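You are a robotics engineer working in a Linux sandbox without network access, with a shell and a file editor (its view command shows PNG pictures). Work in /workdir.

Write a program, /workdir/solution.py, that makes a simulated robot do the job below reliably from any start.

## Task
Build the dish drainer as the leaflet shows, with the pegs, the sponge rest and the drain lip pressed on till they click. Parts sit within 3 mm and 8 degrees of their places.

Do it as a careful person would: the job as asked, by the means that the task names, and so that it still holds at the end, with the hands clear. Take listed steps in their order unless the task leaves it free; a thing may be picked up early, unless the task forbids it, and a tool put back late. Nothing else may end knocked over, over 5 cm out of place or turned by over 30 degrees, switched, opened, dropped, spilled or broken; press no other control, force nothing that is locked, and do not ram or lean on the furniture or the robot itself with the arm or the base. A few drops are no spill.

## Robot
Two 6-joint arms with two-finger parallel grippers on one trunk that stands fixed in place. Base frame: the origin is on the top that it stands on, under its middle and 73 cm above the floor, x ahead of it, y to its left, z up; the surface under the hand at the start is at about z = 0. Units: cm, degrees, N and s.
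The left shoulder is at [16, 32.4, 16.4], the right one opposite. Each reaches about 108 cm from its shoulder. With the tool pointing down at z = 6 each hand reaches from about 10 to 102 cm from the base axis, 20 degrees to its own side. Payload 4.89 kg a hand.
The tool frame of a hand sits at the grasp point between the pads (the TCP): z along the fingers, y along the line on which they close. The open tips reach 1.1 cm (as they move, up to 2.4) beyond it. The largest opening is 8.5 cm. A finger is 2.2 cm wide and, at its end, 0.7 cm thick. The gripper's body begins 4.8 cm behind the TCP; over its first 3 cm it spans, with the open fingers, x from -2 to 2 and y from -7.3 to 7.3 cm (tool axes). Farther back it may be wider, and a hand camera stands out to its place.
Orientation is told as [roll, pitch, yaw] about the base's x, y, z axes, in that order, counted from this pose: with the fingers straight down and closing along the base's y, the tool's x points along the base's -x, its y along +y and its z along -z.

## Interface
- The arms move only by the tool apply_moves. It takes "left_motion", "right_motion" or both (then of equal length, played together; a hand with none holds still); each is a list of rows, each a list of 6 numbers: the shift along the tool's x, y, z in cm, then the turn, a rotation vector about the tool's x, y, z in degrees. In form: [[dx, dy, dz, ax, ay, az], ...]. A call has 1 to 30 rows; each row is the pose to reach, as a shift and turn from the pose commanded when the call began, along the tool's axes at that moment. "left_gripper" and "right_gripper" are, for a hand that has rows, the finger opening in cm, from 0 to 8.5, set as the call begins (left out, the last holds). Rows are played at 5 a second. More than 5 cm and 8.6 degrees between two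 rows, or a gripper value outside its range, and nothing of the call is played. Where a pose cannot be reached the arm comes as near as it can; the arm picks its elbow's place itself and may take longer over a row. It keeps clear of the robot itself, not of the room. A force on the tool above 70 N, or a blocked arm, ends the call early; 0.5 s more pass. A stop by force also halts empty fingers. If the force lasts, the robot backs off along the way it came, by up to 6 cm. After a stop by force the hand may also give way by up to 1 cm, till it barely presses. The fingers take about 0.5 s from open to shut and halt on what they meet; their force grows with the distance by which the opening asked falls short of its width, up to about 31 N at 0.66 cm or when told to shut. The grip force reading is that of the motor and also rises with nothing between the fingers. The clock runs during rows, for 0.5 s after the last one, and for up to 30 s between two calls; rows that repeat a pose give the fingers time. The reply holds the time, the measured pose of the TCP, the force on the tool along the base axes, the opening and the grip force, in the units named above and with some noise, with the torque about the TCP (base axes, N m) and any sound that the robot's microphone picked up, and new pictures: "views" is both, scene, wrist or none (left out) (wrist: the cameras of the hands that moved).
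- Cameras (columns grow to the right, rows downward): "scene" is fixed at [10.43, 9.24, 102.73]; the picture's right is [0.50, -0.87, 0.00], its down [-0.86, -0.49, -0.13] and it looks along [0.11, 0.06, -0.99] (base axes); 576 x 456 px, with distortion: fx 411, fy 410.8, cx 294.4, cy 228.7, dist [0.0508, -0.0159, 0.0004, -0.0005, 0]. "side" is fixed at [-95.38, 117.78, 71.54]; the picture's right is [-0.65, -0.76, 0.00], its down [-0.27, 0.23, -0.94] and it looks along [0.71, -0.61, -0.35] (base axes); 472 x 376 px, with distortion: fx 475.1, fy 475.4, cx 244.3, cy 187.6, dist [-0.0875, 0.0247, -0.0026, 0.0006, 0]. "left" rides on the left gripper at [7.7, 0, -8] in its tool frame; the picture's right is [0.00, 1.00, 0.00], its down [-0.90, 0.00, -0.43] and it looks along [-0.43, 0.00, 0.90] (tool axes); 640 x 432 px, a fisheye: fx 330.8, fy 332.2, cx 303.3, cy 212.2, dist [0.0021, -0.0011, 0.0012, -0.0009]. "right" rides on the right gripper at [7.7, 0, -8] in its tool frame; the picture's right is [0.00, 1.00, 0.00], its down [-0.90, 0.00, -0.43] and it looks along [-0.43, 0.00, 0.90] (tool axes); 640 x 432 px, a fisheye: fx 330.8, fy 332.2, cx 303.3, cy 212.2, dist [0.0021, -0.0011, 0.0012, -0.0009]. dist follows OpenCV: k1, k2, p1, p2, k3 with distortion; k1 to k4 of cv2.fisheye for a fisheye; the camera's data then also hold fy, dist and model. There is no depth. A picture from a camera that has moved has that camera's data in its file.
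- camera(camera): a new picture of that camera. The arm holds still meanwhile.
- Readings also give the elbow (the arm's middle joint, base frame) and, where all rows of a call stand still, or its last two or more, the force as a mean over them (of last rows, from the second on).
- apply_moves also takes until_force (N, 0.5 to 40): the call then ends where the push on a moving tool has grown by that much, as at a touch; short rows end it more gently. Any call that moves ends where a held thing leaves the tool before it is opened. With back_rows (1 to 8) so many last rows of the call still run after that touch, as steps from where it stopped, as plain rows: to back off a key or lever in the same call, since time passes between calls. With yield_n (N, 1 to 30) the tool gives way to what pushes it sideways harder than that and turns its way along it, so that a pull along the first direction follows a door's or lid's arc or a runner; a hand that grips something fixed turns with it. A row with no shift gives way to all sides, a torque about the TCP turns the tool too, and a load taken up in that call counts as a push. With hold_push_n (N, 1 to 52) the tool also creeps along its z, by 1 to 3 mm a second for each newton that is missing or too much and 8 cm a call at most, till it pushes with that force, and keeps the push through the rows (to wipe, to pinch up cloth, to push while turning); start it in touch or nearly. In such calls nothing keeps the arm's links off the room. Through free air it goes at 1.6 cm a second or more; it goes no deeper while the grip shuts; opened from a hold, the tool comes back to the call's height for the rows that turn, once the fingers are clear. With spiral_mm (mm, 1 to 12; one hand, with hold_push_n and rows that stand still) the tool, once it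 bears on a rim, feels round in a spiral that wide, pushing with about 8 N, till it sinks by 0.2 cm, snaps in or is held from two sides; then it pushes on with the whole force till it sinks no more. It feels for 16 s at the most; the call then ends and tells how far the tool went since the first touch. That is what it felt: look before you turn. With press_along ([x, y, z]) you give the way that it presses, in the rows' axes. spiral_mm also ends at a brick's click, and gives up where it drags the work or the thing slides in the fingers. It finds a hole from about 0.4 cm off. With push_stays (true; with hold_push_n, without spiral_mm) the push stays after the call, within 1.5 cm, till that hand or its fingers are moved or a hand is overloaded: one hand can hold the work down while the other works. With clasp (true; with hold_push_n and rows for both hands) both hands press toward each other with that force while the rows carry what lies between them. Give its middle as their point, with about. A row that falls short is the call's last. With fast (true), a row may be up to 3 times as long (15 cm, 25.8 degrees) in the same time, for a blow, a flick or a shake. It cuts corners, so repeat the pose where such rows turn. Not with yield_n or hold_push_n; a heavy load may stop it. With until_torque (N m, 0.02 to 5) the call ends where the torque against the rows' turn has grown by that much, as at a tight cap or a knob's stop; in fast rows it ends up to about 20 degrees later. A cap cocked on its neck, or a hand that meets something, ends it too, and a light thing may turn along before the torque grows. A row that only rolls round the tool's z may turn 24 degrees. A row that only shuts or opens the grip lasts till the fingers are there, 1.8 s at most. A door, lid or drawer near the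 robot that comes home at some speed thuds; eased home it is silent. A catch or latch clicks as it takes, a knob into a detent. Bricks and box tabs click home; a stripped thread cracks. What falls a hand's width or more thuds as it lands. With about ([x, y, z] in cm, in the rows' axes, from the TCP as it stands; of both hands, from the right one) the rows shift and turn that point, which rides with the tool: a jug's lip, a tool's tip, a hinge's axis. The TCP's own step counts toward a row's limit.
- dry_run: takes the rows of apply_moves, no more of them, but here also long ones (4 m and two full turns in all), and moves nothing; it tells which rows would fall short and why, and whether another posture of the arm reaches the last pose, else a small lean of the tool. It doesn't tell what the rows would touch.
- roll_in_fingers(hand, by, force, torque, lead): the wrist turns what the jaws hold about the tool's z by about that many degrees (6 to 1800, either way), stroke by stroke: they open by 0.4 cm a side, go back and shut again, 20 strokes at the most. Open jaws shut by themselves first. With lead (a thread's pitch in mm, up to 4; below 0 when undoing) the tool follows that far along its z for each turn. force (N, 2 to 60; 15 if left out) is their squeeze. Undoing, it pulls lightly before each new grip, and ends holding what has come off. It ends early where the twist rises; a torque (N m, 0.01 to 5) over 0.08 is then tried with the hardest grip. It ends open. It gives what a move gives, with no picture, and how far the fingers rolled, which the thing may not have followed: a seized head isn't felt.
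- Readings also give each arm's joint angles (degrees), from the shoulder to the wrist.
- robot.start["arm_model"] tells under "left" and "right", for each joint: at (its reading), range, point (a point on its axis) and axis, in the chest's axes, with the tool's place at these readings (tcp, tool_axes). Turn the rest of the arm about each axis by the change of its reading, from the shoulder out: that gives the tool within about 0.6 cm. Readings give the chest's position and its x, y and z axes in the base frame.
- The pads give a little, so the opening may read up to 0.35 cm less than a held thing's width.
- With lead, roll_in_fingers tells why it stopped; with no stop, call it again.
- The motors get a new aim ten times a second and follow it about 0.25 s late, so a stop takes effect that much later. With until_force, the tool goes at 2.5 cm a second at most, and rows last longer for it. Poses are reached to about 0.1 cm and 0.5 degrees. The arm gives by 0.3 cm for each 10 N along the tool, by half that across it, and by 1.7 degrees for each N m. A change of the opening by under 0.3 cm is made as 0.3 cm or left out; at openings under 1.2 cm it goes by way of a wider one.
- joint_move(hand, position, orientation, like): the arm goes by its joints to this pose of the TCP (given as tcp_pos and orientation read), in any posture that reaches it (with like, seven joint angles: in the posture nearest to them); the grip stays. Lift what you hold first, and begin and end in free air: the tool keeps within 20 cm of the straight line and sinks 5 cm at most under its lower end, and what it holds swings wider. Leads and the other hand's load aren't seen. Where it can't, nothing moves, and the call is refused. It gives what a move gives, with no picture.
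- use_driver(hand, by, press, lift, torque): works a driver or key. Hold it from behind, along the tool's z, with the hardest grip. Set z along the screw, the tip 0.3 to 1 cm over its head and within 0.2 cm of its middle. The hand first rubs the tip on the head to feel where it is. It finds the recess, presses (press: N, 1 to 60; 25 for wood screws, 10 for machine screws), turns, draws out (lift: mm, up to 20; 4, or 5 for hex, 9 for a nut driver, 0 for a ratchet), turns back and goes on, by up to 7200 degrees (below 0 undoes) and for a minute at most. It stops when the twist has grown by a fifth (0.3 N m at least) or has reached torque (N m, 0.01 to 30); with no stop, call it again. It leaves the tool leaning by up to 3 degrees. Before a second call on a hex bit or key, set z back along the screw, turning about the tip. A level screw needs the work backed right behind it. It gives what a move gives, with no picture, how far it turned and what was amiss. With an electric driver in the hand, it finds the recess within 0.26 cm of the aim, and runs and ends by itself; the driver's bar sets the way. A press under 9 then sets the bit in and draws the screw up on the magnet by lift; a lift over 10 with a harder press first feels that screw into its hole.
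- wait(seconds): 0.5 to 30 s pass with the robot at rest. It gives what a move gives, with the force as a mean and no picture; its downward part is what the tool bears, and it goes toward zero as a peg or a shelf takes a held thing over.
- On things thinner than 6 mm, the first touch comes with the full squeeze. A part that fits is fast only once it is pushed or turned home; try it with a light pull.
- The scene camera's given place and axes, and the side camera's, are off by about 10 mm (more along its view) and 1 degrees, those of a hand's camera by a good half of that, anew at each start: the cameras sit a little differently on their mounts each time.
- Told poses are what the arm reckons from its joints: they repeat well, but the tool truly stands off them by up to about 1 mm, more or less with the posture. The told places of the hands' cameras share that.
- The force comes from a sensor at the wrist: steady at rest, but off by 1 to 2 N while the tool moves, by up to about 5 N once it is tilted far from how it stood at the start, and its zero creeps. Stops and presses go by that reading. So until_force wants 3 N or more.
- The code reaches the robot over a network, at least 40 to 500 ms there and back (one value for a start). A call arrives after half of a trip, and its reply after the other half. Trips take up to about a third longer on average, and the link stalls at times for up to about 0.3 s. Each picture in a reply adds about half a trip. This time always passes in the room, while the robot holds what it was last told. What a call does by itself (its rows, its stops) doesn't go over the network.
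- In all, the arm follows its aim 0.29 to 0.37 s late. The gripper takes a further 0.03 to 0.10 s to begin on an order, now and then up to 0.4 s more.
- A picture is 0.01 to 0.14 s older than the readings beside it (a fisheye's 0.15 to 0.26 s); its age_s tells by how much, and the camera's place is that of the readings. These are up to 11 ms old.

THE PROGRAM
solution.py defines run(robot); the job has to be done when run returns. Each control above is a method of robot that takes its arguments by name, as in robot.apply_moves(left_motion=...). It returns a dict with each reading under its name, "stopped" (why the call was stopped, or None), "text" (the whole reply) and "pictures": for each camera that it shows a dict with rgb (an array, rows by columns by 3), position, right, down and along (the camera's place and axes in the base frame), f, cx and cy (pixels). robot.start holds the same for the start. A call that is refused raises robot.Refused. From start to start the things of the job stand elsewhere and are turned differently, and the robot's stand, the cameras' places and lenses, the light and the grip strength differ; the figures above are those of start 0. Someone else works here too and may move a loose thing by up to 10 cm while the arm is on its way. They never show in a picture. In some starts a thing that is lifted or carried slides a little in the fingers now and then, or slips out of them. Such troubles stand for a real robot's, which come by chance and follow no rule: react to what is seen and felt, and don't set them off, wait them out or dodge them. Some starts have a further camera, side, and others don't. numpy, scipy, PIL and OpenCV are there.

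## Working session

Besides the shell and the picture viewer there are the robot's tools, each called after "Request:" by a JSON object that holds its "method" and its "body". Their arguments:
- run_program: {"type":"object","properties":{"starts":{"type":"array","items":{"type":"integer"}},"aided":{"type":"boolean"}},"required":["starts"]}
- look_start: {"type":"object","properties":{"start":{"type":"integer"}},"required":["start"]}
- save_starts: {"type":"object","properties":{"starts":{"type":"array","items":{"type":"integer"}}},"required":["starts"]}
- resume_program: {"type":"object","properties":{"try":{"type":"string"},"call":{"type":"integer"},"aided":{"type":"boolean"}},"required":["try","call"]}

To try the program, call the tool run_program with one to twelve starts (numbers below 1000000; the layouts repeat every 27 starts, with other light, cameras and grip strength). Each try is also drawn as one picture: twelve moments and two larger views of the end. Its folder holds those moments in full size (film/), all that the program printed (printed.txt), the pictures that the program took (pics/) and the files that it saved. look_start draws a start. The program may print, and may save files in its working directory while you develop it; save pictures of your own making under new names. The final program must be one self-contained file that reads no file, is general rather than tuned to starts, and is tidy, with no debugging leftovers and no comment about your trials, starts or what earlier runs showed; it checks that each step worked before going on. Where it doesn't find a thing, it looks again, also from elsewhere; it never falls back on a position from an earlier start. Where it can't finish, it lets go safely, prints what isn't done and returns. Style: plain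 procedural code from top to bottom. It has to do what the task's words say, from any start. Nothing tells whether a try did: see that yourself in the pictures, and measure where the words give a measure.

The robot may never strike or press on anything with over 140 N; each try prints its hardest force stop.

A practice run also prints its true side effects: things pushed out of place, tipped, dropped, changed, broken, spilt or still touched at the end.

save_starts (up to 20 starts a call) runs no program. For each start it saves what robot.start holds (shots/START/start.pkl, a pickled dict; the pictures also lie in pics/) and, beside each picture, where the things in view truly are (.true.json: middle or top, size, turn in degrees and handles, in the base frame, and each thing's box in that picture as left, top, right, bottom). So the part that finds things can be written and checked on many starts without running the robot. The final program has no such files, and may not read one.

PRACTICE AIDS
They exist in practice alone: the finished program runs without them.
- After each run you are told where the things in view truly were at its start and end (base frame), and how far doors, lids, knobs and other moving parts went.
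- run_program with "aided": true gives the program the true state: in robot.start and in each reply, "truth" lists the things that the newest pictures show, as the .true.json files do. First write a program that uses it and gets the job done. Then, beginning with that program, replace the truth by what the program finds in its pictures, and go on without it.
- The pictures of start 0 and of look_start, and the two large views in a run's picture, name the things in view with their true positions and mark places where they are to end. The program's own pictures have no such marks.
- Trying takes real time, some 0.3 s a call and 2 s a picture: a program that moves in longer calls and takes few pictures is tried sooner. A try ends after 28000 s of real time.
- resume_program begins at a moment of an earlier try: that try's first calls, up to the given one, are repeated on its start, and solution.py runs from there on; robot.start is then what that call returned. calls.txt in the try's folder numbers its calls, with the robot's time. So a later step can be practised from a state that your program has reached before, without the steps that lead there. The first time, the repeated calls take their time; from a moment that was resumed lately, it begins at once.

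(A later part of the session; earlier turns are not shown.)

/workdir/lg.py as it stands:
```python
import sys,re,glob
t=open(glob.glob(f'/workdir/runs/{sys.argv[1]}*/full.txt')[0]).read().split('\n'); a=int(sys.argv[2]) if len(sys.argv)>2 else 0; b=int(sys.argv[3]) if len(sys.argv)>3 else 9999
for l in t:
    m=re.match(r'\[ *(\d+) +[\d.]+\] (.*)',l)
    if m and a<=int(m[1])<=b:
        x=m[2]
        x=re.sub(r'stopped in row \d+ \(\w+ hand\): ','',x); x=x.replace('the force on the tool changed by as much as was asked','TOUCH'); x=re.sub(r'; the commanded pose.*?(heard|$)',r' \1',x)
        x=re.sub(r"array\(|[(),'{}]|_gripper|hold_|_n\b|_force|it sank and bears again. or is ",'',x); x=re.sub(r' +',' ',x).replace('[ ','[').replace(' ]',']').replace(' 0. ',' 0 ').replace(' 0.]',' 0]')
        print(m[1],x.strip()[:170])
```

```bash
cd /workdir && ls && tail -60 solution.py && cat x_tip.py | head -60
```

```text
an.py
ba.py
ba2.py
cal8.pkl
cal8b.pkl
cl.py
dev.py
drop_tail.py
dry.pkl
e1.py
e2.py
e3.py
edit.py
exp_tail.py
explib.py
geo.py
inj_tail.py
lay.py
lg.py
meas.py
meas2.py
meas3.py
mk.py
mk.sh
mont.py
mount8.pkl
o1.txt
o2.txt
pics
runs
shots
show.py
solution.py
src
src_v1
src_v2
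src_v3
src_v4
src_v5
src_v6
start0
t1.py
t10.py
t11.py
t12.py
t13.py
t14.py
t15.py
t16.py
t17.py
t18.py
t19.py
t2.py
t20.py
t21.py
t22.py
t23.py
t24.py
t25.py
t26.py
t27.py
t28.py
t29.py
t3.py
t30.py
t30b.py
t31.py
t32.py
t33.py
t34.py
t35.py
t36.py
t37.py
t38.py
t39.py
t4.py
t40.py
t5.py
t6.py
t7.py
t8.py
t9.py
tab.py
tail.py
v
vis0.py
x_tip.py
xlib.py
def verdict(job):
    job["last"] = job["robot"].apply_moves(left_motion=[[0] * 6], views="both"); T = job["last"].get("truth")
    if not T: return
    b = [t for t in T if t["name"] == "drainer base"]
    if not b: return P("END no base in truth")
    B = level(*b[0]["centre"][:2], 0, b[0]["yaw"]); out = []
    for k, spots in SEATS.items():
        for sp in spots:
            m = moved(B, np.add(sp, CENTRES[k])); c = [t for t in T if t["name"].endswith(k)]
            t = min(c, key=lambda t: np.linalg.norm(t["centre"] - m)) if c else None
            out.append(k[:2] + ("?" if t is None else "%.0f" % (10 * np.linalg.norm(t["centre"] - m)) + ("/%d" % t["tilt"] if t["tilt"] > 1 else "")))
    P("END mm", " ".join(out))
def before_locate(job, name, *a): DEV["was"] = job["things"][name]["pose"]
def after_locate(r, job, name, view, *a):
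    now = job["things"][name]["pose"]; view["entry"].setdefault("located", {})[name] = now
    P("  locate", name, r, flat(now), "moved", as_row(inverse(DEV["was"]) @ now)[[0, 1, 5]], "sup %.2f %d" % support([veiled(job, view, name)], ensemble(job, name)[0], now))
wrap("look", after=after_look)
wrap("assemble", before_assemble)
wrap("measure_held", before_held, after_held)
wrap("sitting", after=after_sitting)
wrap("in_reach", after=lambda r, *a: r or P("  NOT IN REACH", DEV["dry"][:200]))
wrap("ribbing", after=lambda r, *a: P("  ribs %.0f" % (1000 * r)))
wrap("locate", before_locate, after_locate)
wrap("find", after=lambda r, job, name, views: P("  find", name, "%.2f" % r[0], flat(r[1])))
wrap("find_leaflet", after=lambda r, views: P("  find leaflet %.2f" % r[0], flat(r[1])))
wrap("calibrate_camera", after=lambda r, job, hand: P("  mount", r, hand, as_row(job["mounts"][hand]), "base", flat(place_of(job, "base"))))
wrap("pick", lambda job, name, plan: P("  pick", name, plan["hand"], "lean", plan["lean"], "w", plan["width"], "cost %.1f" % plan["cost"]))
wrap("hunt", after=lambda r, job, name, views, spot: P("  hunt", name, spot, "%.2f" % r[0], flat(r[1]), "mid", moved(r[1], CENTRES[kind_of(name)]), "true", [(t["centre"], t["tilt"]) for t in DEV.get("truth", []) if t["name"].endswith(kind_of(name)) and np.linalg.norm(t["centre"] - moved(r[1], CENTRES[kind_of(name)])) < 6]))
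def after_study(r, job, *a):
    k = kind_of(job["held"]["name"]); m = moved(held_place(job), CENTRES[k]); P("  study", as_row(job["held"]["pose"] @ job["held"]["grip"]), "true-mid", [(t["centre"] - m, t["tilt"]) for t in DEV.get("truth", []) if t["name"].endswith(k) and np.linalg.norm(t["centre"] - m) < 3], "tilt %.1f" % tilt_of(held_place(job)))
wrap("study_held", after=after_study)
for n in ("recover", "find_fallen", "take_lying", "hand_over", "shift", "put_back", "push_home", "review", "aim_anew", "show_held", "let_go", "return_to"): wrap(n, (lambda n: lambda *a: P("  >>", n, "STEP" if n in ("take_lying", "shift", "put_back", "push_home", "return_to") else "", "cpu %.0f" % time.process_time()))(n))
for n in ("insert", "align", "travel", "follow", "survey", "inspect_holder", "straighten", "first_looks", "look_from", "check_seat", "fetch"): wrap(n)
exec(open_extra) if (open_extra := globals().get("EXTRA")) else None
_begin = begin
def begin(robot):
    if STATE:
        job = pickle.loads(base64.b64decode(STATE)); job.update(robot=robot, last=robot.start); globals()["take_stock"] = lambda job: None
    else: job = _begin(robot)
    DEV["job"] = job; return job
_run = run
def run(robot):
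    try: _run(Counting(robot)); verdict(DEV["job"])
    except Exception: print(traceback.format_exc()[-700:])
    finally:
        P("END cpu %.0f" % time.process_time())
        open("full.txt", "w").write("\n".join(DEV["lines"])); print("\n".join(l[:150] for l in DEV["lines"] if "TROUBLE" in l or "END" in l or "STEP" in l or "blocked" in l))
        pickle.dump({"log": DEV["log"], "states": DEV["states"]}, open("log.pkl", "wb"))

_tip = tip_in
def tip_in(job, on, seat, depth, force):
    global PROBES
    PROBES = (0,)
    for off in [(0, 0), (.15, 0), (-.15, 0), (0, .15), (0, -.15), (.15, .15), (-.15, -.15), (.15, -.15), (-.15, .15), (.25, 0), (0, -.25), (-.25, 0), (0, .25), (0, 0)]:
        ok = _tip(job, on, seat @ level(*off, 0), depth, force); h = height_over(job, on, seat)
        if ok: press(job, job["held"]["hand"], 10)
        P("STEP", off, ok, "%.2f %.2f" % (h, height_over(job, on, seat)))
        if ok: rise(job, job["held"]["hand"], 2.2)
    raise KeyboardInterrupt
KeyboardInterrupt = RuntimeError

_tip = tip_in
def tip_in(job, on, seat, depth, force):
    global PROBES
    PROBES = (0,)
    for off in [(0, 0), (.15, 0), (-.15, 0), (0, .15), (0, -.15), (.15, .15), (-.15, -.15), (.15, -.15), (-.15, .15), (.25, 0), (0, -.25), (-.25, 0), (0, .25), (0, 0)]:
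        ok = _tip(job, on, seat @ level(*off, 0), depth, force); h = height_over(job, on, seat)
        if ok: press(job, job["held"]["hand"], 10)
        P("STEP", off, ok, "%.2f %.2f" % (h, height_over(job, on, seat)))
        if ok: rise(job, job["held"]["hand"], 2.2)
    raise KeyboardInterrupt
KeyboardInterrupt = RuntimeError
```

Request:
{"method": "resume_program", "body": {"try": "025_start6", "call": 75, "aided": true}}

```text
start 6: the program ran to its end; ended at 508 s after 105 calls; force stops 0; side effects: dd cup is still touched; picture: runs/026_start6/film.png
truly, at the start (base frame, cm): drainer base middle [29.1, 2.7, 1.5], turned -13.0 degrees; plate hoop middle [24.3, 34.3, 4.8], turned -104.0 degrees; plate hoop middle [23.5, 30.8, 4.8], turned -104.0 degrees; plate hoop middle [22.6, 27.3, 4.8], turned -104.0 degrees; plate hoop middle [21.7, 23.8, 4.8], turned -104.0 degrees; cutlery holder middle [40.6, -19.9, 4.3], turned 128.0 degrees; cutlery divider middle [29.1, -20.0, 5.4], turned -112.0 degrees; bottle peg middle [33.1, 32.1, 6.3], turned 76.0 degrees; bottle peg middle [32.2, 28.6, 6.3], turned 76.0 degrees; bottle peg middle [31.3, 25.1, 6.3], turned 76.0 degrees; bottle peg middle [30.4, 21.6, 6.3], turned 76.0 degrees; sponge rest middle [33.7, -33.1, 1.4], turned 86.0 degrees; drain lip middle [24.7, -36.6, 0.8], turned 79.0 degrees; drainer leaflet middle [60.4, 5.9, 13.3], turned -88.0 degrees; packing block middle [25.5, 28.4, 1.6], turned -104.0 degrees; slotted block middle [29.1, -20.0, 1.2], turned -112.0 degrees
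truly, at the end (base frame, cm): drainer base middle [29.1, 2.8, 1.5], turned -13.0 degrees; plate hoop middle [24.3, 34.3, 4.8], turned -104.0 degrees; plate hoop middle [23.5, 30.8, 4.8], turned -104.0 degrees; plate hoop middle [22.6, 27.3, 4.8], turned -104.0 degrees; plate hoop middle [21.7, 23.8, 4.8], turned -104.0 degrees; cutlery holder middle [42.4, 5.0, 8.6], turned 168.0 degrees; cutlery divider middle [29.1, -20.0, 5.4], turned -112.0 degrees; bottle peg middle [33.1, 32.1, 6.3], turned 76.0 degrees; bottle peg middle [32.2, 28.6, 6.3], turned 76.0 degrees; bottle peg middle [31.3, 25.1, 6.3], turned 76.0 degrees; bottle peg middle [30.4, 21.6, 6.3], turned 76.0 degrees; sponge rest middle [40.0, -4.3, 3.4], turned 168.0 degrees; drain lip middle [18.6, -4.4, 2.8], turned -12.0 degrees; drainer leaflet middle [60.4, 5.9, 13.3], turned -88.0 degrees; slotted block middle [29.1, -20.0, 1.2], turned -112.0 degrees; packing block middle [25.5, 28.4, 1.6], turned -104.0 degrees
^^^^^^^^
  File "solution.py", line 1736, in assemble
    insert(job, "base", level(*spot, yaw_of(inverse(place_of(job, "base")) @ grip["target"])), *FITS[kind][:2])
    ~~~~~~^^^^^^^^^^^^^^^^^^^^^^^^^^^^^^^^^^^^^^^^^^^^^^^^^^^^^^^^^^^^^^^^^^^^^^^^^^^^^^^^^^^^^^^^^^^^^^^^^^^^^
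  File "solution.py", line 1934, in g
    try: r = f(*a, **k)
             ~^^^^^^^^^
  File "solution.py", line 1576, in insert
    if not {"hoop": peck_in, "holder": tip_in}.get(kind_of(name), feel_in)(job, on, seat, depth, force):
           ~~~~~~~~~~~~~~~~~~~~~~~~~~~~~~~~~~~~~~~~~~~~~~~~~~~~~~~~~~~~~~~^^^^^^^^^^^^^^^^^^^^^^^^^^^^^
  File "solution.py", line 2022, in tip_in
    raise KeyboardInterrupt
RuntimeError

[ 95  322.1] STEP (0, 0) True 0.36 -0.11
[102  337.0] STEP (0.15, 0) False 2.17 2.17
[109  353.1] STEP (-0.15, 0) True 0.22 -0.12
[117  370.6] STEP (0, 0.15) True 0.34 -0.07
[124  385.1] STEP (0, -0.15) False 2.16 2.16
[130  398.1] STEP (0.15, 0.15) False 2.11 2.11
[137  414.3] STEP (-0.15, -0.15) True 0.21 -0.07
[144  429.1] STEP (0.15, -0.15) False 2.24 2.24
[150  442.2] STEP (-0.15, 0.15) False 2.24 2.24
[156  455.5] STEP (0.25, 0) False 2.15 2.15
[162  468.3] STEP (0, -0.25) False 2.24 2.24
[168  481.4] STEP (-0.25, 0) False 2.23 2.23
[174  494.9] STEP (0, 0.25) False 2.14 2.14
[180  507.8] STEP (0, 0) False 2.24 2.24
[180  507.8] END cpu 5
```

```bash
cd /workdir && cat src/h_steps.py
```

```text
# ---------------------------------------------------------------- taking and putting

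# How far a part may have shifted in the fingers, along and about the tool's axes. Hoop and divider show only their edge.
IN_HAND = {"hoop": (0.003, 0.03, 0.003, 1, 0.02, 0.3), "divider": (0.003, 0.05, 0.003, 0.7, 0.02, 0.3),
           "peg": (0.05, 0.05, 0.3, 0.7, 1, 0.1)}
IN_HAND.update(dict.fromkeys(("lip", "rest", "holder"), (0.1, 0.05, 0.2, 1, 3, 0.5)))
# The same where it is seen from the side: in a grip that only lifts it, and in one that is to seat it.
LIFTED, PINCHED = (0.3, 0.05, 0.3, 3, 3, 2), (0.4, 0.01, 0.4, 0.4, 5, 0.2)
# Where a finger can press on the parts that click home.
PRESS_POINTS = {"lip": (0, 1.73, 0.85), "rest": (0, 0, 1.2), "peg": (0, 0, 11.8)}
# Where to feel for a seat: along the pads, where the camera tells least; then across and along them.
PROBES = (0, 0, 0.3, -0.3, 0.6, -0.6, 0.9, -0.9)
PECKS = sorted(((0.12 * i, 0.14 * j + 0.07 * (i % 2)) for i in range(-3, 4) for j in range(-5, 6)),
               key=lambda spot: np.hypot(2 * spot[0], spot[1]))[:49]


def grasp(job, name, plan, place, origin):
    """Shut the fingers on the part at that place; it centres itself between the pads."""
    hand = plan["hand"]
    set_fingers(job, hand, 0)
    if abs(gap_of(job, hand) - plan["width"]) > 0.25:
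        set_fingers(job, hand, plan["open"])
        raise Trouble(f"the grip on the {name} failed")
    offset = as_row(inverse(tool_pose(job, hand)) @ place @ plan["pose"]) * (1, 0, 1, 0, 1, 0)
    job["held"] = dict(plan, name=name, origin=origin, grip=plan["pose"], pose=frame(offset[:3], offset[3:]) @ inverse(plan["pose"]))
    job["things"][name] = {"on": None, "pose": None}


def pick(job, name, plan):
    """Take the part and lift it clear."""
    hand, carrier = plan["hand"], carrier_of(job, name)
    travel(job, hand, backed(place_of(job, name) @ plan["pose"], HOVER), plan["open"])
    if not locate(job, carrier, look(job, hand)):
        raise Trouble(f"the {carrier} is not where it was")
    grip = place_of(job, name) @ plan["pose"]
    follow(job, hand, straight(tool_pose(job, hand), backed(grip, HOVER - 1)))
    lowered(job, hand, grip, 6, 0.4)
    if distance_between(tool_pose(job, hand), grip) > 0.4 or not locate(job, carrier, look(job, hand), 0.3):
        raise Trouble(f"the {name} is not between the fingers")
    grasp(job, name, plan, place_of(job, name), job["things"][name])
    glide(job, hand, raised(tool_pose(job, hand), LIFT))


def carry(job, place):
    travel(job, job["held"]["hand"], place @ inverse(job["held"]["pose"]))


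def release(job, on, pose):
    held, job["held"] = job["held"], None
    job["things"][held["name"]] = {"on": on, "pose": pose}
    set_fingers(job, held["hand"], held["open"])


def set_down(job, place):
    """Put the held part on the table."""
    hand = job["held"]["hand"]
    carry(job, raised(place, 2.4))
    lowered(job, hand, raised(place, -0.8) @ inverse(job["held"]["pose"]))
    release(job, None, place)
    rise(job, hand, HOVER)


def measure_held(job, view):
    """Correct the part's pose in the fingers by the picture. A hoop can swing about the bar that it is held by."""
    held, tool, kind = job["held"], view["tool"], kind_of(job["held"]["name"])
    views, model = [dict(view, hidden=view["hidden"][:2])], SHAPES[kind]
    if kind == "hoop":
        model = {**model, "end on": 0.06}
        fits = [refine(views, model, tool @ frame(turn=X * swing) @ held["pose"], IN_HAND[kind], (3, 2.5, 2), tool) for swing in range(-5, 6)]
    else:
        fits = [refine(views, model, tool @ held["pose"], IN_HAND[kind], (6, 4, 2.5, 2), tool)]
    held["pose"] = inverse(tool) @ max(fits, key=lambda pose: support(views, model, pose)[0])


def study_held(job, slack):
    """Fit the part's pose in the fingers anew, to the pictures of both hands."""
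    views = [dict(view, hidden=view["hidden"][:2]) for view in [look(job, hand) for hand in HANDS]]
    model, tool = SHAPES[kind_of(job["held"]["name"])], tool_pose(job, job["held"]["hand"])
    job["held"]["pose"] = inverse(tool) @ settle(views, model, held_place(job), slack, tool)


def show_held(job):
    """Hold the part up and let the other hand's camera see from the side how it sits in the fingers."""
    hand, other = job["held"]["hand"], other_hand(job["held"]["hand"])
    park(job, hand)
    middle, across = moved(held_place(job), SHAPES[kind_of(job["held"]["name"])]["middle"]), tool_pose(job, hand)[:3, 1]
    ends = [aimed(job, other, middle, distance, roll, pitch) for distance in (22, 28) for roll in range(-60, 61, 20) for pitch in (-45, -25)]
    if other in job["hands"] and look_from(job, other, sorted(ends, key=lambda end: -abs(across @ (end @ job["mounts"][other])[:3, 2]))):
        study_held(job, PINCHED)


def align(job, on, seat, height):
    """Look at the held part and the thing that takes it, and bring the part level over its seat."""
    hand = job["held"]["hand"]
    view = look(job, hand)
    measure_held(job, view)
    if not locate(job, on, view):
        raise Trouble(f"the {on} is not where it was")
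    glide(job, hand, raised(place_of(job, on) @ seat, height) @ inverse(job["held"]["pose"]), 1.0)


def height_over(job, on, seat):
    return (held_place(job) - place_of(job, on) @ seat)[2, 3]


def aside(job, across, along):
    """A level shift, across and along the pads of the hand that holds a part."""
    closing = tool_pose(job, job["held"]["hand"])[:3, 1]
    return frame((across * closing + along * np.cross(closing, Z)) * (1, 1, 0))


def feel_in(job, on, seat, depth, force):
    """Let the held part down into its seat, feeling round in a spiral where it bears on a rim; tells whether it went in."""
    hand = job["held"]["hand"]

    def entered():
        return "snap" in job["heard"] or height_over(job, on, seat) < max(depth - 2, 0.5 * depth)

    for probe in PROBES:
        align(job, on, seat, depth + 1)
        aim = aside(job, 0, probe) @ frame((place_of(job, on) @ seat - held_place(job))[:3, 3]) @ tool_pose(job, hand)
        follow(job, hand, [raised(aim, depth + 0.9)] * 2)
        lowered(job, hand, raised(aim, -0.5))
        if not entered():
            press(job, hand, force, 3, spiral_mm=3)
        if entered():
            return True
        rise(job, hand, depth + 1.5 - height_over(job, on, seat))
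    return False


def tip_in(job, on, seat, depth, force):
    """The same for a box in a tight collar: one corner dips in and slides to the collar's corner, where the rest drops in."""
    held, hand = job["held"], job["held"]["hand"]

    def tool(inward, height, tilt):
        return aside(job, 0, probe) @ place_of(job, on) @ seat @ frame((inward, inward, height), tilt * unit(X - Y)) @ inverse(held["pose"])

    for probe in PROBES:
        align(job, on, seat, depth + 1)
        glide(job, hand, tool(0.25, depth + 0.8, 4))
        lowered(job, hand, tool(0.25, 0, 4), 3.5, 0.12)
        end = tool(-0.15, height_over(job, on, seat), 4)
        play(job, hand, straight(tool_pose(job, hand), end, 0.05) + [end] * 4, hold_push_n=4, press_along=(-end[2, :3]).tolist())
        if height_over(job, on, seat) < 0.6 * depth:
            glide(job, hand, tool(0, 0.4 * depth, 0))
            return True
        rise(job, hand, 1.5)
    return False


def peck_in(job, on, seat, depth, force):
    """The same for a wire that sticks where it bears: light touches at spot after spot. It is measured beside its dark holes."""
    held, hand, inside = job["held"], job["held"]["hand"], max(0.45 * depth, depth - 0.8)

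    def hover(across, along, clear):
        aim = aside(job, across, along) @ place_of(job, on) @ seat @ inverse(held["pose"])
        lifted = raised(tool_pose(job, hand), depth + clear - height_over(job, on, seat))
        follow(job, hand, straight(tool_pose(job, hand), lifted, 0.6) + [lifted] + [raised(aim, depth + clear)] * 2)
        return aim

    def touch(across, along, clear):
        lowered(job, hand, raised(hover(across, along, clear), -0.6), 3.5, 0.12)
        return height_over(job, on, seat)

    for first in range(1, len(PECKS), 8):
        hover(0, 0.9, 1.2)
        align(job, on, seat, depth + 1)
        if first == 1 and touch(0, 0, 1) < 0.25 * depth:
            return True
        flat = touch(0, 0.8, 1)
        held["pose"] = inverse(tool_pose(job, hand)) @ raised(held_place(job), depth - flat)
        for across, along in PECKS[:1] + PECKS[first:first + 8]:
            if inside < touch(across, along, 0.4) < depth - 0.2:
                press(job, hand, force, 4)
            if height_over(job, on, seat) < inside:
                return True
    rise(job, hand, 1.5)
    return False


def insert(job, on, seat, depth, force):
    """Carry the held part to its seat on that thing, feel it in, press it home and let go."""
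    name, hand = job["held"]["name"], job["held"]["hand"]
    carry(job, raised(place_of(job, on) @ seat, depth + 1.5))
    job["heard"] = ""
    if not {"hoop": peck_in, "holder": tip_in}.get(kind_of(name), feel_in)(job, on, seat, depth, force):
        raise Trouble(f"the {name} does not go in")
    if "snap" not in job["heard"] and not locate(job, on, look(job, hand), 0.3):
        rise(job, hand, depth)
        raise Trouble(f"the {on} has moved")
    press(job, hand, force)
    if "snap" in job["heard"]:
        job["clicked"].add(name)
    release(job, on, seat)


def put_back(job):
    """Return the held part to where it was taken from."""
    held = job["held"]
    on, pose = held["origin"]["on"], held["origin"]["pose"]
    if on:
        insert(job, on, pose, BULK[on][0][1, 2] - pose[2, 3], 8)
        rise(job, held["hand"], HOVER)
    else:
        set_down(job, pose)


def hand_over(job, targets, choices):
    """Pass the held part to the other hand, in a grip that can take it to one of the targets."""
    held, name = job["held"], job["held"]["name"]
    giver, taker = held["hand"], other_hand(held["hand"])
    for plan in islice(meetings(job, targets, choices), 20):
        way = way_to(job, giver, plan["meeting"] @ inverse(held["pose"]), tool_pose(job, taker))
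        if way and in_reach(job, giver, [way]):
            follow(job, giver, way)
            grip = plan["meeting"] @ plan["pose"]
            way = way_to(job, taker, grip @ frame(-Z * HOVER), tool_pose(job, giver), plan["open"])
            if way and in_reach(job, taker, [way, [grip]]):
                break
    else:
        raise Trouble(f"the {name} cannot be passed to the {taker} hand")
    follow(job, taker, way, plan["open"])
    for back in (3, 0):
        study_held(job, LIFTED)
        glide(job, taker, held_place(job) @ plan["pose"] @ frame(-Z * back), 0.6)
    grasp(job, name, plan, held_place(job), HOMES.get(name, {"on": None, "pose": plan["target"]}))
    set_fingers(job, giver, held["open"])
    glide(job, giver, tool_pose(job, giver) @ frame(-Z * 8))
    study_held(job, PINCHED)
    if not step_aside(job, giver, plan["parked"]):
        park(job, giver)


# ---------------------------------------------------------------- one part

def inspect_holder(job):
    """Look into the holder to learn which of its walls bear the ribs."""
    mouth = moved(place_of(job, "holder"), Z * 7)
    out = mouth - FEET[nearer_hand(job, mouth)]
    facing = (yaw_of(place_of(job, "holder")) - np.degrees(np.arctan2(out[1], out[0]))) % 90 - 90
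    scores = []
    for view in look_around(job, mouth, 17, (facing, facing + 90)):
        if locate(job, "holder", view):
            scores.append([ribbing(view, place_of(job, "holder") @ level(0, 0, 0, turn)) for turn in (0, 90)])
    if not scores or np.max(scores) < 0.012:
        raise Trouble("the holder's ribs cannot be seen")
    job["things"]["holder"]["pose"] = place_of(job, "holder") @ level(0, 0, 0, 90 * np.sum(scores, 0).argmax())


def take_standing(job, name, spot):
    """Take a part in a grip that can bring it to its seat; tells whether there was one."""
    if name == "holder":
        inspect_holder(job)
    plan = choose(job, name, plans(job, name, place_of(job, name), seat_poses(job, name, spot), standing_grips(name)))
    if plan:
        pick(job, name, plan)
    return bool(plan)


def shift(job, name, spot):
    """Set a part that stands awkwardly down on a better place; tells whether there was a way."""
    source, choices = place_of(job, name), grips(GRIPS[name] + SHIFTING_GRIPS[name], 40)
    plan = choose(job, name, plans(job, name, source, good_places(job, name, spot, source[:3, 3]), choices))
    if plan:
        pick(job, name, plan)
        set_down(job, plan["target"])
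    return bool(plan)


def take_lying(job, name, spot):
    """Pick a part up as it lies and pass it to the other hand, upright; a part that can stand is then set down."""
    source, stands = place_of(job, name), name in SHIFTING_GRIPS
    targets = good_places(job, name, spot, np.array([35, 0, 0])) if stands else seat_poses(job, name, spot)
    choices = grips(GRIPS[name] + SHIFTING_GRIPS[name], 20) if stands else standing_grips(name)
    givers = [other_hand(hand) for hand in job["hands"]
              if any(next(plans(job, name, target, [target], choices, [hand]), None) for target in targets)]
    plan = len(job["hands"]) == 2 and givers and choose(job, name, plans(job, name, source, [raised(source, 10)], lying_grips(job, name), givers))
    if not plan:
        raise Trouble(f"there is no way to take the {name}")
    pick(job, name, plan)
    hand_over(job, targets, choices)
    if stands:
        set_down(job, job["held"]["target"])


def fetch(job, name, spot):
    """Get the part into a hand, ready for its seat."""
    for _ in range(3):
        standing = tilt_of(place_of(job, name)) < 35
        if standing and take_standing(job, name, spot):
            break
        if not (standing and name in SHIFTING_GRIPS and shift(job, name, spot)):
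            take_lying(job, name, spot)
        if job["held"]:
            break
    else:
        raise Trouble(f"there is no way to take the {name}")
    job["held"]["spot"] = spot


def straighten(job, name, hand, grip):
    """A hoop has play in its holes and may lean once it is let go; closing the fingers on it sets it upright."""
    for _ in range(3):
        if tilt_of(sitting(job, name, look(job, hand))[1]) < 1.7:
            return
        glide(job, hand, place_of(job, name) @ grip["pose"])
        set_fingers(job, hand, 0)
        set_fingers(job, hand, grip["open"])


def push_home(job, name, hand, grip):
    """Press on a part that has not clicked with the tips of the shut fingers; tells whether it is down."""
    seat = place_of(job, name)
    tool = frame(moved(seat, PRESS_POINTS[kind_of(name)]) - (seat @ grip["pose"])[:3, 3]) @ seat @ grip["pose"] @ frame(-Z * fingertip(0))
    job["heard"] = ""
    set_fingers(job, hand, 0)
    glide(job, hand, raised(tool, 2.5))
    lowered(job, hand, raised(tool, -0.5))
    press(job, hand, 28)
    down = "snap" in job["heard"] or tool_pose(job, hand)[2, 3] < tool[2, 3] + 0.15 + 0.02 * abs(grip["lean"])
    rise(job, hand, HOVER)
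    return down


def return_to(job, name):
    """Bring an open hand over a part that is in its seat already; gives the grip that it would take."""
    seat = place_of(job, name)
    plan = choose(job, name, plans(job, name, seat, [seat], standing_grips(name)))
    if not plan:
        raise Trouble(f"there is no way to the {name}")
    travel(job, plan["hand"], raised(seat @ plan["pose"], HOVER), plan["open"])
    if not locate(job, "base", look(job, plan["hand"])):
        raise Trouble("the base is not where it was")
    return plan


def assemble(job, name, spot):
    """Take one part to its seat on the base, from wherever it is now, and see that it sits."""
    kind = kind_of(name)
    if job["things"][name]["on"] == "base":
        grip = return_to(job, name)
    else:
        if not job["held"]:
            fetch(job, name, spot)
        grip = dict(job["held"], pose=job["held"]["grip"])
        insert(job, "base", level(*spot, yaw_of(inverse(place_of(job, "base")) @ grip["target"])), *FITS[kind][:2])
    hand = grip["hand"]
    if kind == "hoop":
        straighten(job, name, hand, grip)
    rise(job, hand, HOVER)
    if kind in PRESS_POINTS and name not in job["clicked"] and push_home(job, name, hand, grip):
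        job["clicked"].add(name)
    check_seat(job, name, [look(job, hand)])
    if kind in PRESS_POINTS and name not in job["clicked"]:
        raise Trouble(f"the {name} does not click home")


def check_seat(job, name, views):
    """Make sure that the part is in its seat, looking again from elsewhere if these views leave a doubt; gives its pose there."""
    middle = moved(place_of(job, name), SHAPES[kind_of(name)]["middle"])
    pose = seen_in_place(job, name, views)
    if pose is None:
        pose = seen_in_place(job, name, look_around(job, middle, 24, (-60, 0, 60)))
    if pose is None:
        job["things"][name], job["missed at"] = {"on": None, "pose": None}, middle
        job["clicked"].discard(name)
        raise Trouble(f"the {name} is not in its seat")
    return pose


# ---------------------------------------------------------------- after a mishap

def draw_back(job):
    """Take the hand that moved last away from what it may be touching."""
    hand = job["busy"]
    tool = tool_pose(job, hand)
    end = backed(tool, HOVER) if tool[2, 3] < 22 else tool @ frame(-Z * HOVER)
    if clearance(hand, [end], gap_of(job, hand), obstacles(job), stance(other_hand(hand), 0, 20, 56))[0] > -0.5:
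        play(job, hand, straight(tool, end, 1.5) + [end])


def aim_anew(job):
    """Find a way to its seat for the part as it is held now; tells whether there is one."""
    show_held(job)
    held, hand = job["held"], job["held"]["hand"]
    name = held["name"]
    grip = grip_of(inverse(held["pose"]), held["lean"], held["width"])
    for plan in islice(plans(job, name, held_place(job), seat_poses(job, name, held["spot"]), [grip], [hand]), 4):
        if step_aside(job, other_hand(hand), plan["parked"]):
            end = plan["target"] @ plan["pose"]
            way = way_to(job, hand, raised(end, FITS[kind_of(name)][0] + 1.5), plan["parked"])
            if way and in_reach(job, hand, [way, [end]]):
                held["target"] = plan["target"]
                return True
    return False


def recover(job, name, spot):
    """Get back to a state from which the step can be tried anew."""
    draw_back(job)
    thing, held = job["things"][name], job["held"]
    if held or thing["on"] == "base":
        if not find_again(job, "base", place_of(job, "base")[:3, 3]):
            raise Trouble("the base is nowhere to be seen")
        if held:
            held["retry"] = "spot" in held and not held.get("retry")
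            if not (held["retry"] and aim_anew(job)):
                put_back(job)
    elif thing["pose"] is None:
        find_fallen(job, name, spot, job["missed at"])
    else:
        carrier, place = carrier_of(job, name), place_of(job, name)
        if not (carrier in SIGNS and tilt_of(place) < 3 and place[2, 3] < 1 and find_again(job, carrier, place_of(job, carrier)[:3, 3])):
            find_fallen(job, name, spot, place[:3, 3])


# ---------------------------------------------------------------- the job

def begin(robot):
    job = {"robot": robot, "last": robot.start, "busy": "right", "heard": "", "held": None, "missed at": None, "margin": 2.0,
           "hands": HANDS, "mounts": {}, "tried": [], "clicked": set(), "done": {},
           "things": {name: {"on": None, "pose": None} for name in ("base", "leaflet") + LOOSE}}
    job["things"].update({name: dict(home) for name, home in HOMES.items()})
    for hand in HANDS:
        picture, camera = robot.start["pictures"][hand], np.eye(4)
        camera[:3] = np.array([picture[key] for key in ("right", "down", "along", "position")], float).T
        job["mounts"][hand] = inverse(tool_pose(job, hand)) @ frame(camera[:3, 3], as_row(camera)[3:])
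    return job


def take_stock(job):
    """Find what stands tall and the base, learn how the cameras sit, and then find the parts."""
    views = first_looks(job)
    recognise(job, ("pack", "stand"), views, {})
    if "base" in survey(job, ("base", "leaflet"), list(views)):
        raise Trouble("the base is nowhere to be seen")
    job["hands"] = [hand for hand in HANDS[::-1] if calibrate_camera(job, hand)
                    or not survey(job, ["base"], []) and calibrate_camera(job, hand)]
    if not job["hands"]:
        raise Trouble("the base cannot be made out")
    missing = survey(job, LOOSE, views)
    if missing:
        raise Trouble(f"the {missing[0]} is nowhere to be seen")
    job["margin"] = 0.5


def fill_seat(job, names, spot):
    """Get one of these like parts into that seat, with several tries; one that is hard to take gives way to the next."""
    failures, name, trouble = dict.fromkeys(names, 0), names[0], None
    for _ in range(10):
        try:
            if trouble:
                recover(job, name, spot)
            if not job["held"] and job["things"][name]["on"] != "base":
                name = min(names, key=lambda each: (failures[each] // 3, each != name))
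            assemble(job, name, spot)
            job["done"][name] = spot
            return
        except Trouble as error:
            trouble = error
            failures[name] += name in located(job)
    raise trouble


def build(job):
    """The leaflet's steps in their order; of like seats the one farthest from the arms' feet comes first."""
    for kind in FITS:
        for spot in sorted(SEATS[kind], key=lambda spot: -np.linalg.norm(moved(place_of(job, "base"), spot) - list(FEET.values()), axis=1).min()):
            if spot not in job["done"].values():
                fill_seat(job, [name for name in job["things"] if kind_of(name) == kind and name not in job["done"]], spot)


def review(job):
    """Look the finished drainer over, and see to any part that has left its seat or leans."""
    views = look_around(job, moved(place_of(job, "base"), 4 * Z), 32, (-70, 0, 70), job["busy"])
    for name, spot in list(job["done"].items()):
        try:
            if tilt_of(check_seat(job, name, views)) < 2.5 or kind_of(name) != "hoop":
                continue
        except Trouble:
            del job["done"][name]
            find_fallen(job, name, spot, job["missed at"])
        fill_seat(job, [name], spot)


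def let_go(job):
    """Return a part that is still held, or else put it on a free place, and take both hands clear."""
    with suppress(Trouble, job["robot"].Refused):
        if job["held"]:
            put_back(job)
    for place in free_places(job, job["held"]["name"], held_place(job)[:3, 3]) if job["held"] else ():
        with suppress(Trouble, job["robot"].Refused):
            if job["held"]:
                part, points = held_place(job), SHAPES[kind_of(job["held"]["name"])]["edges"][:, :3]
                set_down(job, frame(place - (*part[:2, 3], moved(part, points)[:, 2].min())) @ part)
    for hand in (job["busy"], other_hand(job["busy"])):
        with suppress(Trouble, job["robot"].Refused):
            park(job, hand)


def run(robot):
    job = begin(robot)
    try:
        take_stock(job)
        build(job)
        review(job)
        print("The dish drainer is built.")
    except (Trouble, robot.Refused) as error:
        left = [name for kind in FITS for name in job["things"] if kind_of(name) == kind and name not in job["done"]]
        print(f"Stopped, as {error}. Not fitted: {', '.join(left) or 'nothing'}.")
    let_go(job)
```

```bash
cd /workdir && python lg.py 026 | cut -c1-200 | head -120
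```

```text
75 ===== holder cpu 0
79 locate holder True [40.58 -19.9 0 37.71 0] moved [-0.01 0.08 0.17] sup 0.59 139
79 ribs -2
79 ribs 78
79 locate holder True [40.55 -19.83 0 37.49 0] moved [0.02 0.08 -0.22] sup 0.69 140
79 ribs -3
79 ribs 39
80 pick holder right lean 0 w 5.6 cost 3.4
82 locate holder True [40.56 -19.83 0 128.06 0] moved [-0. -0.01 0.57] sup 0.66 177
84 r until: 6 p [40.53 -19.85 8.28] F [0.1 0.25 0.24] gap 7.13 |
85 locate holder True [40.62 -19.88 0 127.36 0] moved [-0.08 -0.02 -0.7] sup 0.53 177
86 r right: 0.0 p [40.53 -19.85 8.32] F [-0.53 0.48 2.12] gap 5.59 |
89 held [-0.05 -0.01 0.09 -0.08 -0.06 0.15] tip [-0.06 -0. 0.09] sup 0.51 177
89 TRUE-prior tool axes [0.06 -0.01 0.02] tilt 0 prior tilt 0.1
89 locate base True [29.03 2.76 0 -12.61 0] moved [0.03 -0. 0.04] sup 0.93 154
92 r until: 3.5 p [42.17 4.81 11.2] F [-0.3 0.3 0.7] gap 5.59 | TOUCH
93 r push: 4 p [42.55 5.09 10.63] F [-0.92 0.04 -0.04] gap 5.59 |
95 r push: 10 p [41.98 4.75 10.3] F [-1.39 -1.21 8.23] gap 5.59 |
95 STEP 0 0 True 0.36 -0.11
97 held [-0. -0. 0 0.02 0.06 0.14] tip [0.01 -0. 0] sup 0.58 175
97 TRUE-prior tool axes [0.13 0 -0.09] tilt 0 prior tilt 0.3
97 locate base True [29.05 2.78 0 -12.63 0] moved [0.01 0.02 -0.02] sup 0.92 148
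100 r until: 3.5 p [42.06 4.88 11.21] F [-0.2 0.0 0.6] gap 5.59 | TOUCH
101 r push: 4 p [42.43 5.09 11.16] F [-2.11 -2.4 4.05] gap 5.59 |
102 STEP 0.15 0 False 2.17 2.17
103 held [0. 0 0. 0.04 0.02 0] tip [0. -0.01 0] sup 0.59 176
103 TRUE-prior tool axes [0.14 0.04 -0.1] tilt 4 prior tilt 3.8 SLID
103 locate base True [29.03 2.76 0 -12.54 0] moved [-0.01 -0.02 0.09] sup 0.92 165
106 r until: 3.5 p [42.25 4.8 11.21] F [-0.1 0.1 0.3] gap 5.59 | TOUCH
107 r push: 4 p [42.68 5.08 10.87] F [-5.36 -1.29 2.22] gap 5.59 |
109 r push: 10 p [42.07 4.69 10.29] F [-4.98 0.89 7.86] gap 5.59 |
109 STEP -0.15 0 True 0.22 -0.12
111 held [-0. -0. 0 -0.04 -0. -0.] tip [-0.01 0 0] sup 0.56 174
111 TRUE-prior tool axes [0.11 0.04 -0.08] tilt 0 prior tilt 0.5
111 locate base True [29.04 2.76 0 -12.6 0] moved [0.01 -0. -0.06] sup 0.93 146
114 r until: 3.5 p [42.1 4.65 11.22] F [-0.3 0.5 0.6] gap 5.59 | TOUCH
115 r push: 4 p [42.57 4.97 10.74] F [-0.48 0.29 -0.25] gap 5.59 |
117 r push: 10 p [41.99 4.63 10.34] F [0.61 2.87 7.62] gap 5.59 |
117 STEP 0 0.15 True 0.34 -0.07
119 held [0. -0. -0.01 -0.01 0.02 0.01] tip [0.01 -0. -0.01] sup 0.55 171
119 TRUE-prior tool axes [0.08 0 -0.08] tilt 0 prior tilt 0.2
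119 locate base True [28.99 2.77 0 -12.62 0] moved [-0.05 0 -0.02] sup 0.91 148
122 r until: 3.5 p [42.13 5.0 11.2] F [0.1 0.3 0.1] gap 5.59 | TOUCH
123 r push: 4 p [42.54 5.16 11.17] F [-3.11 -2.76 3.49] gap 5.59 |
124 STEP 0 -0.15 False 2.16 2.16
125 held [0. 0.01 0 0.15 -0.02 0.05] tip [-0. -0.01 0] sup 0.55 177
125 TRUE-prior tool axes [0.15 0.05 -0.1] tilt 4 prior tilt 4.1 SLID
125 locate base True [29.06 2.77 0 -12.54 0] moved [0.06 0.02 0.07] sup 0.93 164
128 r until: 3.5 p [42.02 4.74 11.24] F [-0.2 -0.2 0.0] gap 5.59 | TOUCH
129 r push: 4 p [42.42 5.02 11.16] F [-0.31 -1.23 2.99] gap 5.59 |
130 STEP 0.15 0.15 False 2.11 2.11
131 held [0. 0.01 -0. 0.05 -0.01 0.06] tip [0. 0 -0.] sup 0.54 177
131 TRUE-prior tool axes [0.06 0.02 -0.06] tilt 4 prior tilt 3.9 SLID
131 locate base True [29.04 2.75 0 -12.61 0] moved [-0.01 -0.02 -0.06] sup 0.92 164
134 r until: 3.5 p [42.34 4.96 11.21] F [-0.5 0.1 0.4] gap 5.59 | TOUCH
135 r push: 4 p [42.72 5.09 10.87] F [-5.34 -2.92 2.85] gap 5.59 |
137 r push: 10 p [42.1 4.8 10.33] F [-6.18 -2.95 7.15] gap 5.59 |
137 STEP -0.15 -0.15 True 0.21 -0.07
139 held [-0. -0. -0. 0.03 -0.05 0.03] tip [-0.01 -0.01 -0.] sup 0.54 177
139 TRUE-prior tool axes [0.07 0.02 -0.11] tilt 1 prior tilt 1.1
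139 locate base True [29.05 2.76 0 -12.51 0] moved [0. 0.01 0.09] sup 0.92 148
142 r until: 3.5 p [42.05 5.01 11.2] F [0.1 0.1 0.9] gap 5.59 | TOUCH
143 r push: 4 p [42.42 5.26 11.17] F [-2.66 -4.44 3.79] gap 5.59 |
144 STEP 0.15 -0.15 False 2.24 2.24
145 held [-0. -0.01 0.01 -0.21 0.05 -0.11] tip [0. 0.02 0.01] sup 0.54 171
145 TRUE-prior tool axes [0.12 -0.01 -0.12] tilt 4 prior tilt 3.9 SLID
145 locate base True [29.09 2.76 0 -12.5 0] moved [0.04 0.01 0.02] sup 0.93 164
148 r until: 3.5 p [42.32 4.67 11.22] F [-0.1 -0.3 0.8] gap 5.59 | TOUCH
149 r push: 4 p [42.65 4.91 11.18] F [-4.86 -1.24 3.95] gap 5.59 |
150 STEP -0.15 0.15 False 2.24 2.24
151 held [0. 0.01 0 0.12 0.08 0.02] tip [0.01 -0.01 0] sup 0.57 177
151 TRUE-prior tool axes [0.1 0.05 -0.12] tilt 4 prior tilt 4.0 SLID
151 locate base True [29.08 2.78 0 -12.55 0] moved [-0.01 0.02 -0.06] sup 0.92 162
154 r until: 3.5 p [41.97 4.85 11.25] F [-0.1 0.4 0.9] gap 5.59 | TOUCH
155 r push: 4 p [42.35 5.17 11.18] F [-1.82 -1.15 3.72] gap 5.59 |
156 STEP 0.25 0 False 2.15 2.15
157 held [0.01 0 -0.01 0.14 0.09 0.01] tip [0.02 -0.02 -0.01] sup 0.59 177
157 TRUE-prior tool axes [0.07 0.04 -0.12] tilt 4 prior tilt 4.1 SLID
157 locate base True [29.06 2.75 0 -12.5 0] moved [-0.02 -0.03 0.05] sup 0.92 165
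160 r until: 3.5 p [42.3 5.13 11.19] F [-0.2 0.0 0.4] gap 5.59 | TOUCH
161 r push: 4 p [42.56 5.22 11.18] F [-4.14 -5.18 3.4] gap 5.59 |
162 STEP 0 -0.25 False 2.24 2.24
163 held [-0.01 -0. 0 -0.09 -0.15 -0.02] tip [-0.03 0.01 0] sup 0.51 177
163 TRUE-prior tool axes [0.08 0.02 -0.03] tilt 4 prior tilt 3.9 SLID
163 locate base True [29.07 2.76 0 -12.52 0] moved [0.02 0.01 -0.02] sup 0.91 164
166 r until: 3.5 p [42.48 4.79 11.24] F [-0.2 0.4 -0.1] gap 5.59 | TOUCH
167 r push: 4 p [42.71 5.02 11.21] F [-5.17 -1.14 3.75] gap 5.59 |
168 STEP -0.25 0 False 2.23 2.23
169 held [-0.01 0 0.01 -0.01 0.02 0] tip [-0. 0.01 0.01] sup 0.54 177
169 TRUE-prior tool axes [0.03 0.03 -0.12] tilt 4 prior tilt 4.0 SLID
169 locate base True [29.07 2.75 0 -12.45 0] moved [0. -0.02 0.07] sup 0.92 163
172 r until: 3.5 p [42.08 4.57 11.23] F [0.1 0.5 0.6] gap 5.59 | TOUCH
173 r push: 4 p [42.67 4.87 11.2] F [-1.95 -0.11 3.33] gap 5.59 |
174 STEP 0 0.25 False 2.14 2.14
175 held [-0. -0.01 0.01 -0.05 0.13 0.02] tip [0.02 -0. 0.01] sup 0.56 175
175 TRUE-prior tool axes [0.09 0 -0.13] tilt 5 prior tilt 4.3 SLID
175 locate base True [29.08 2.76 0 -12.49 0] moved [0.01 0.02 -0.04] sup 0.91 165
178 r until: 3.5 p [42.25 4.83 11.22] F [-0.2 0.4 0.5] gap 5.59 | TOUCH
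179 r push: 4 p [42.62 5.09 11.13] F [-1.72 -2.41 3.04] gap 5.59 |
180 STEP 0 0 False 2.24 2.24
180 END cpu 5
```

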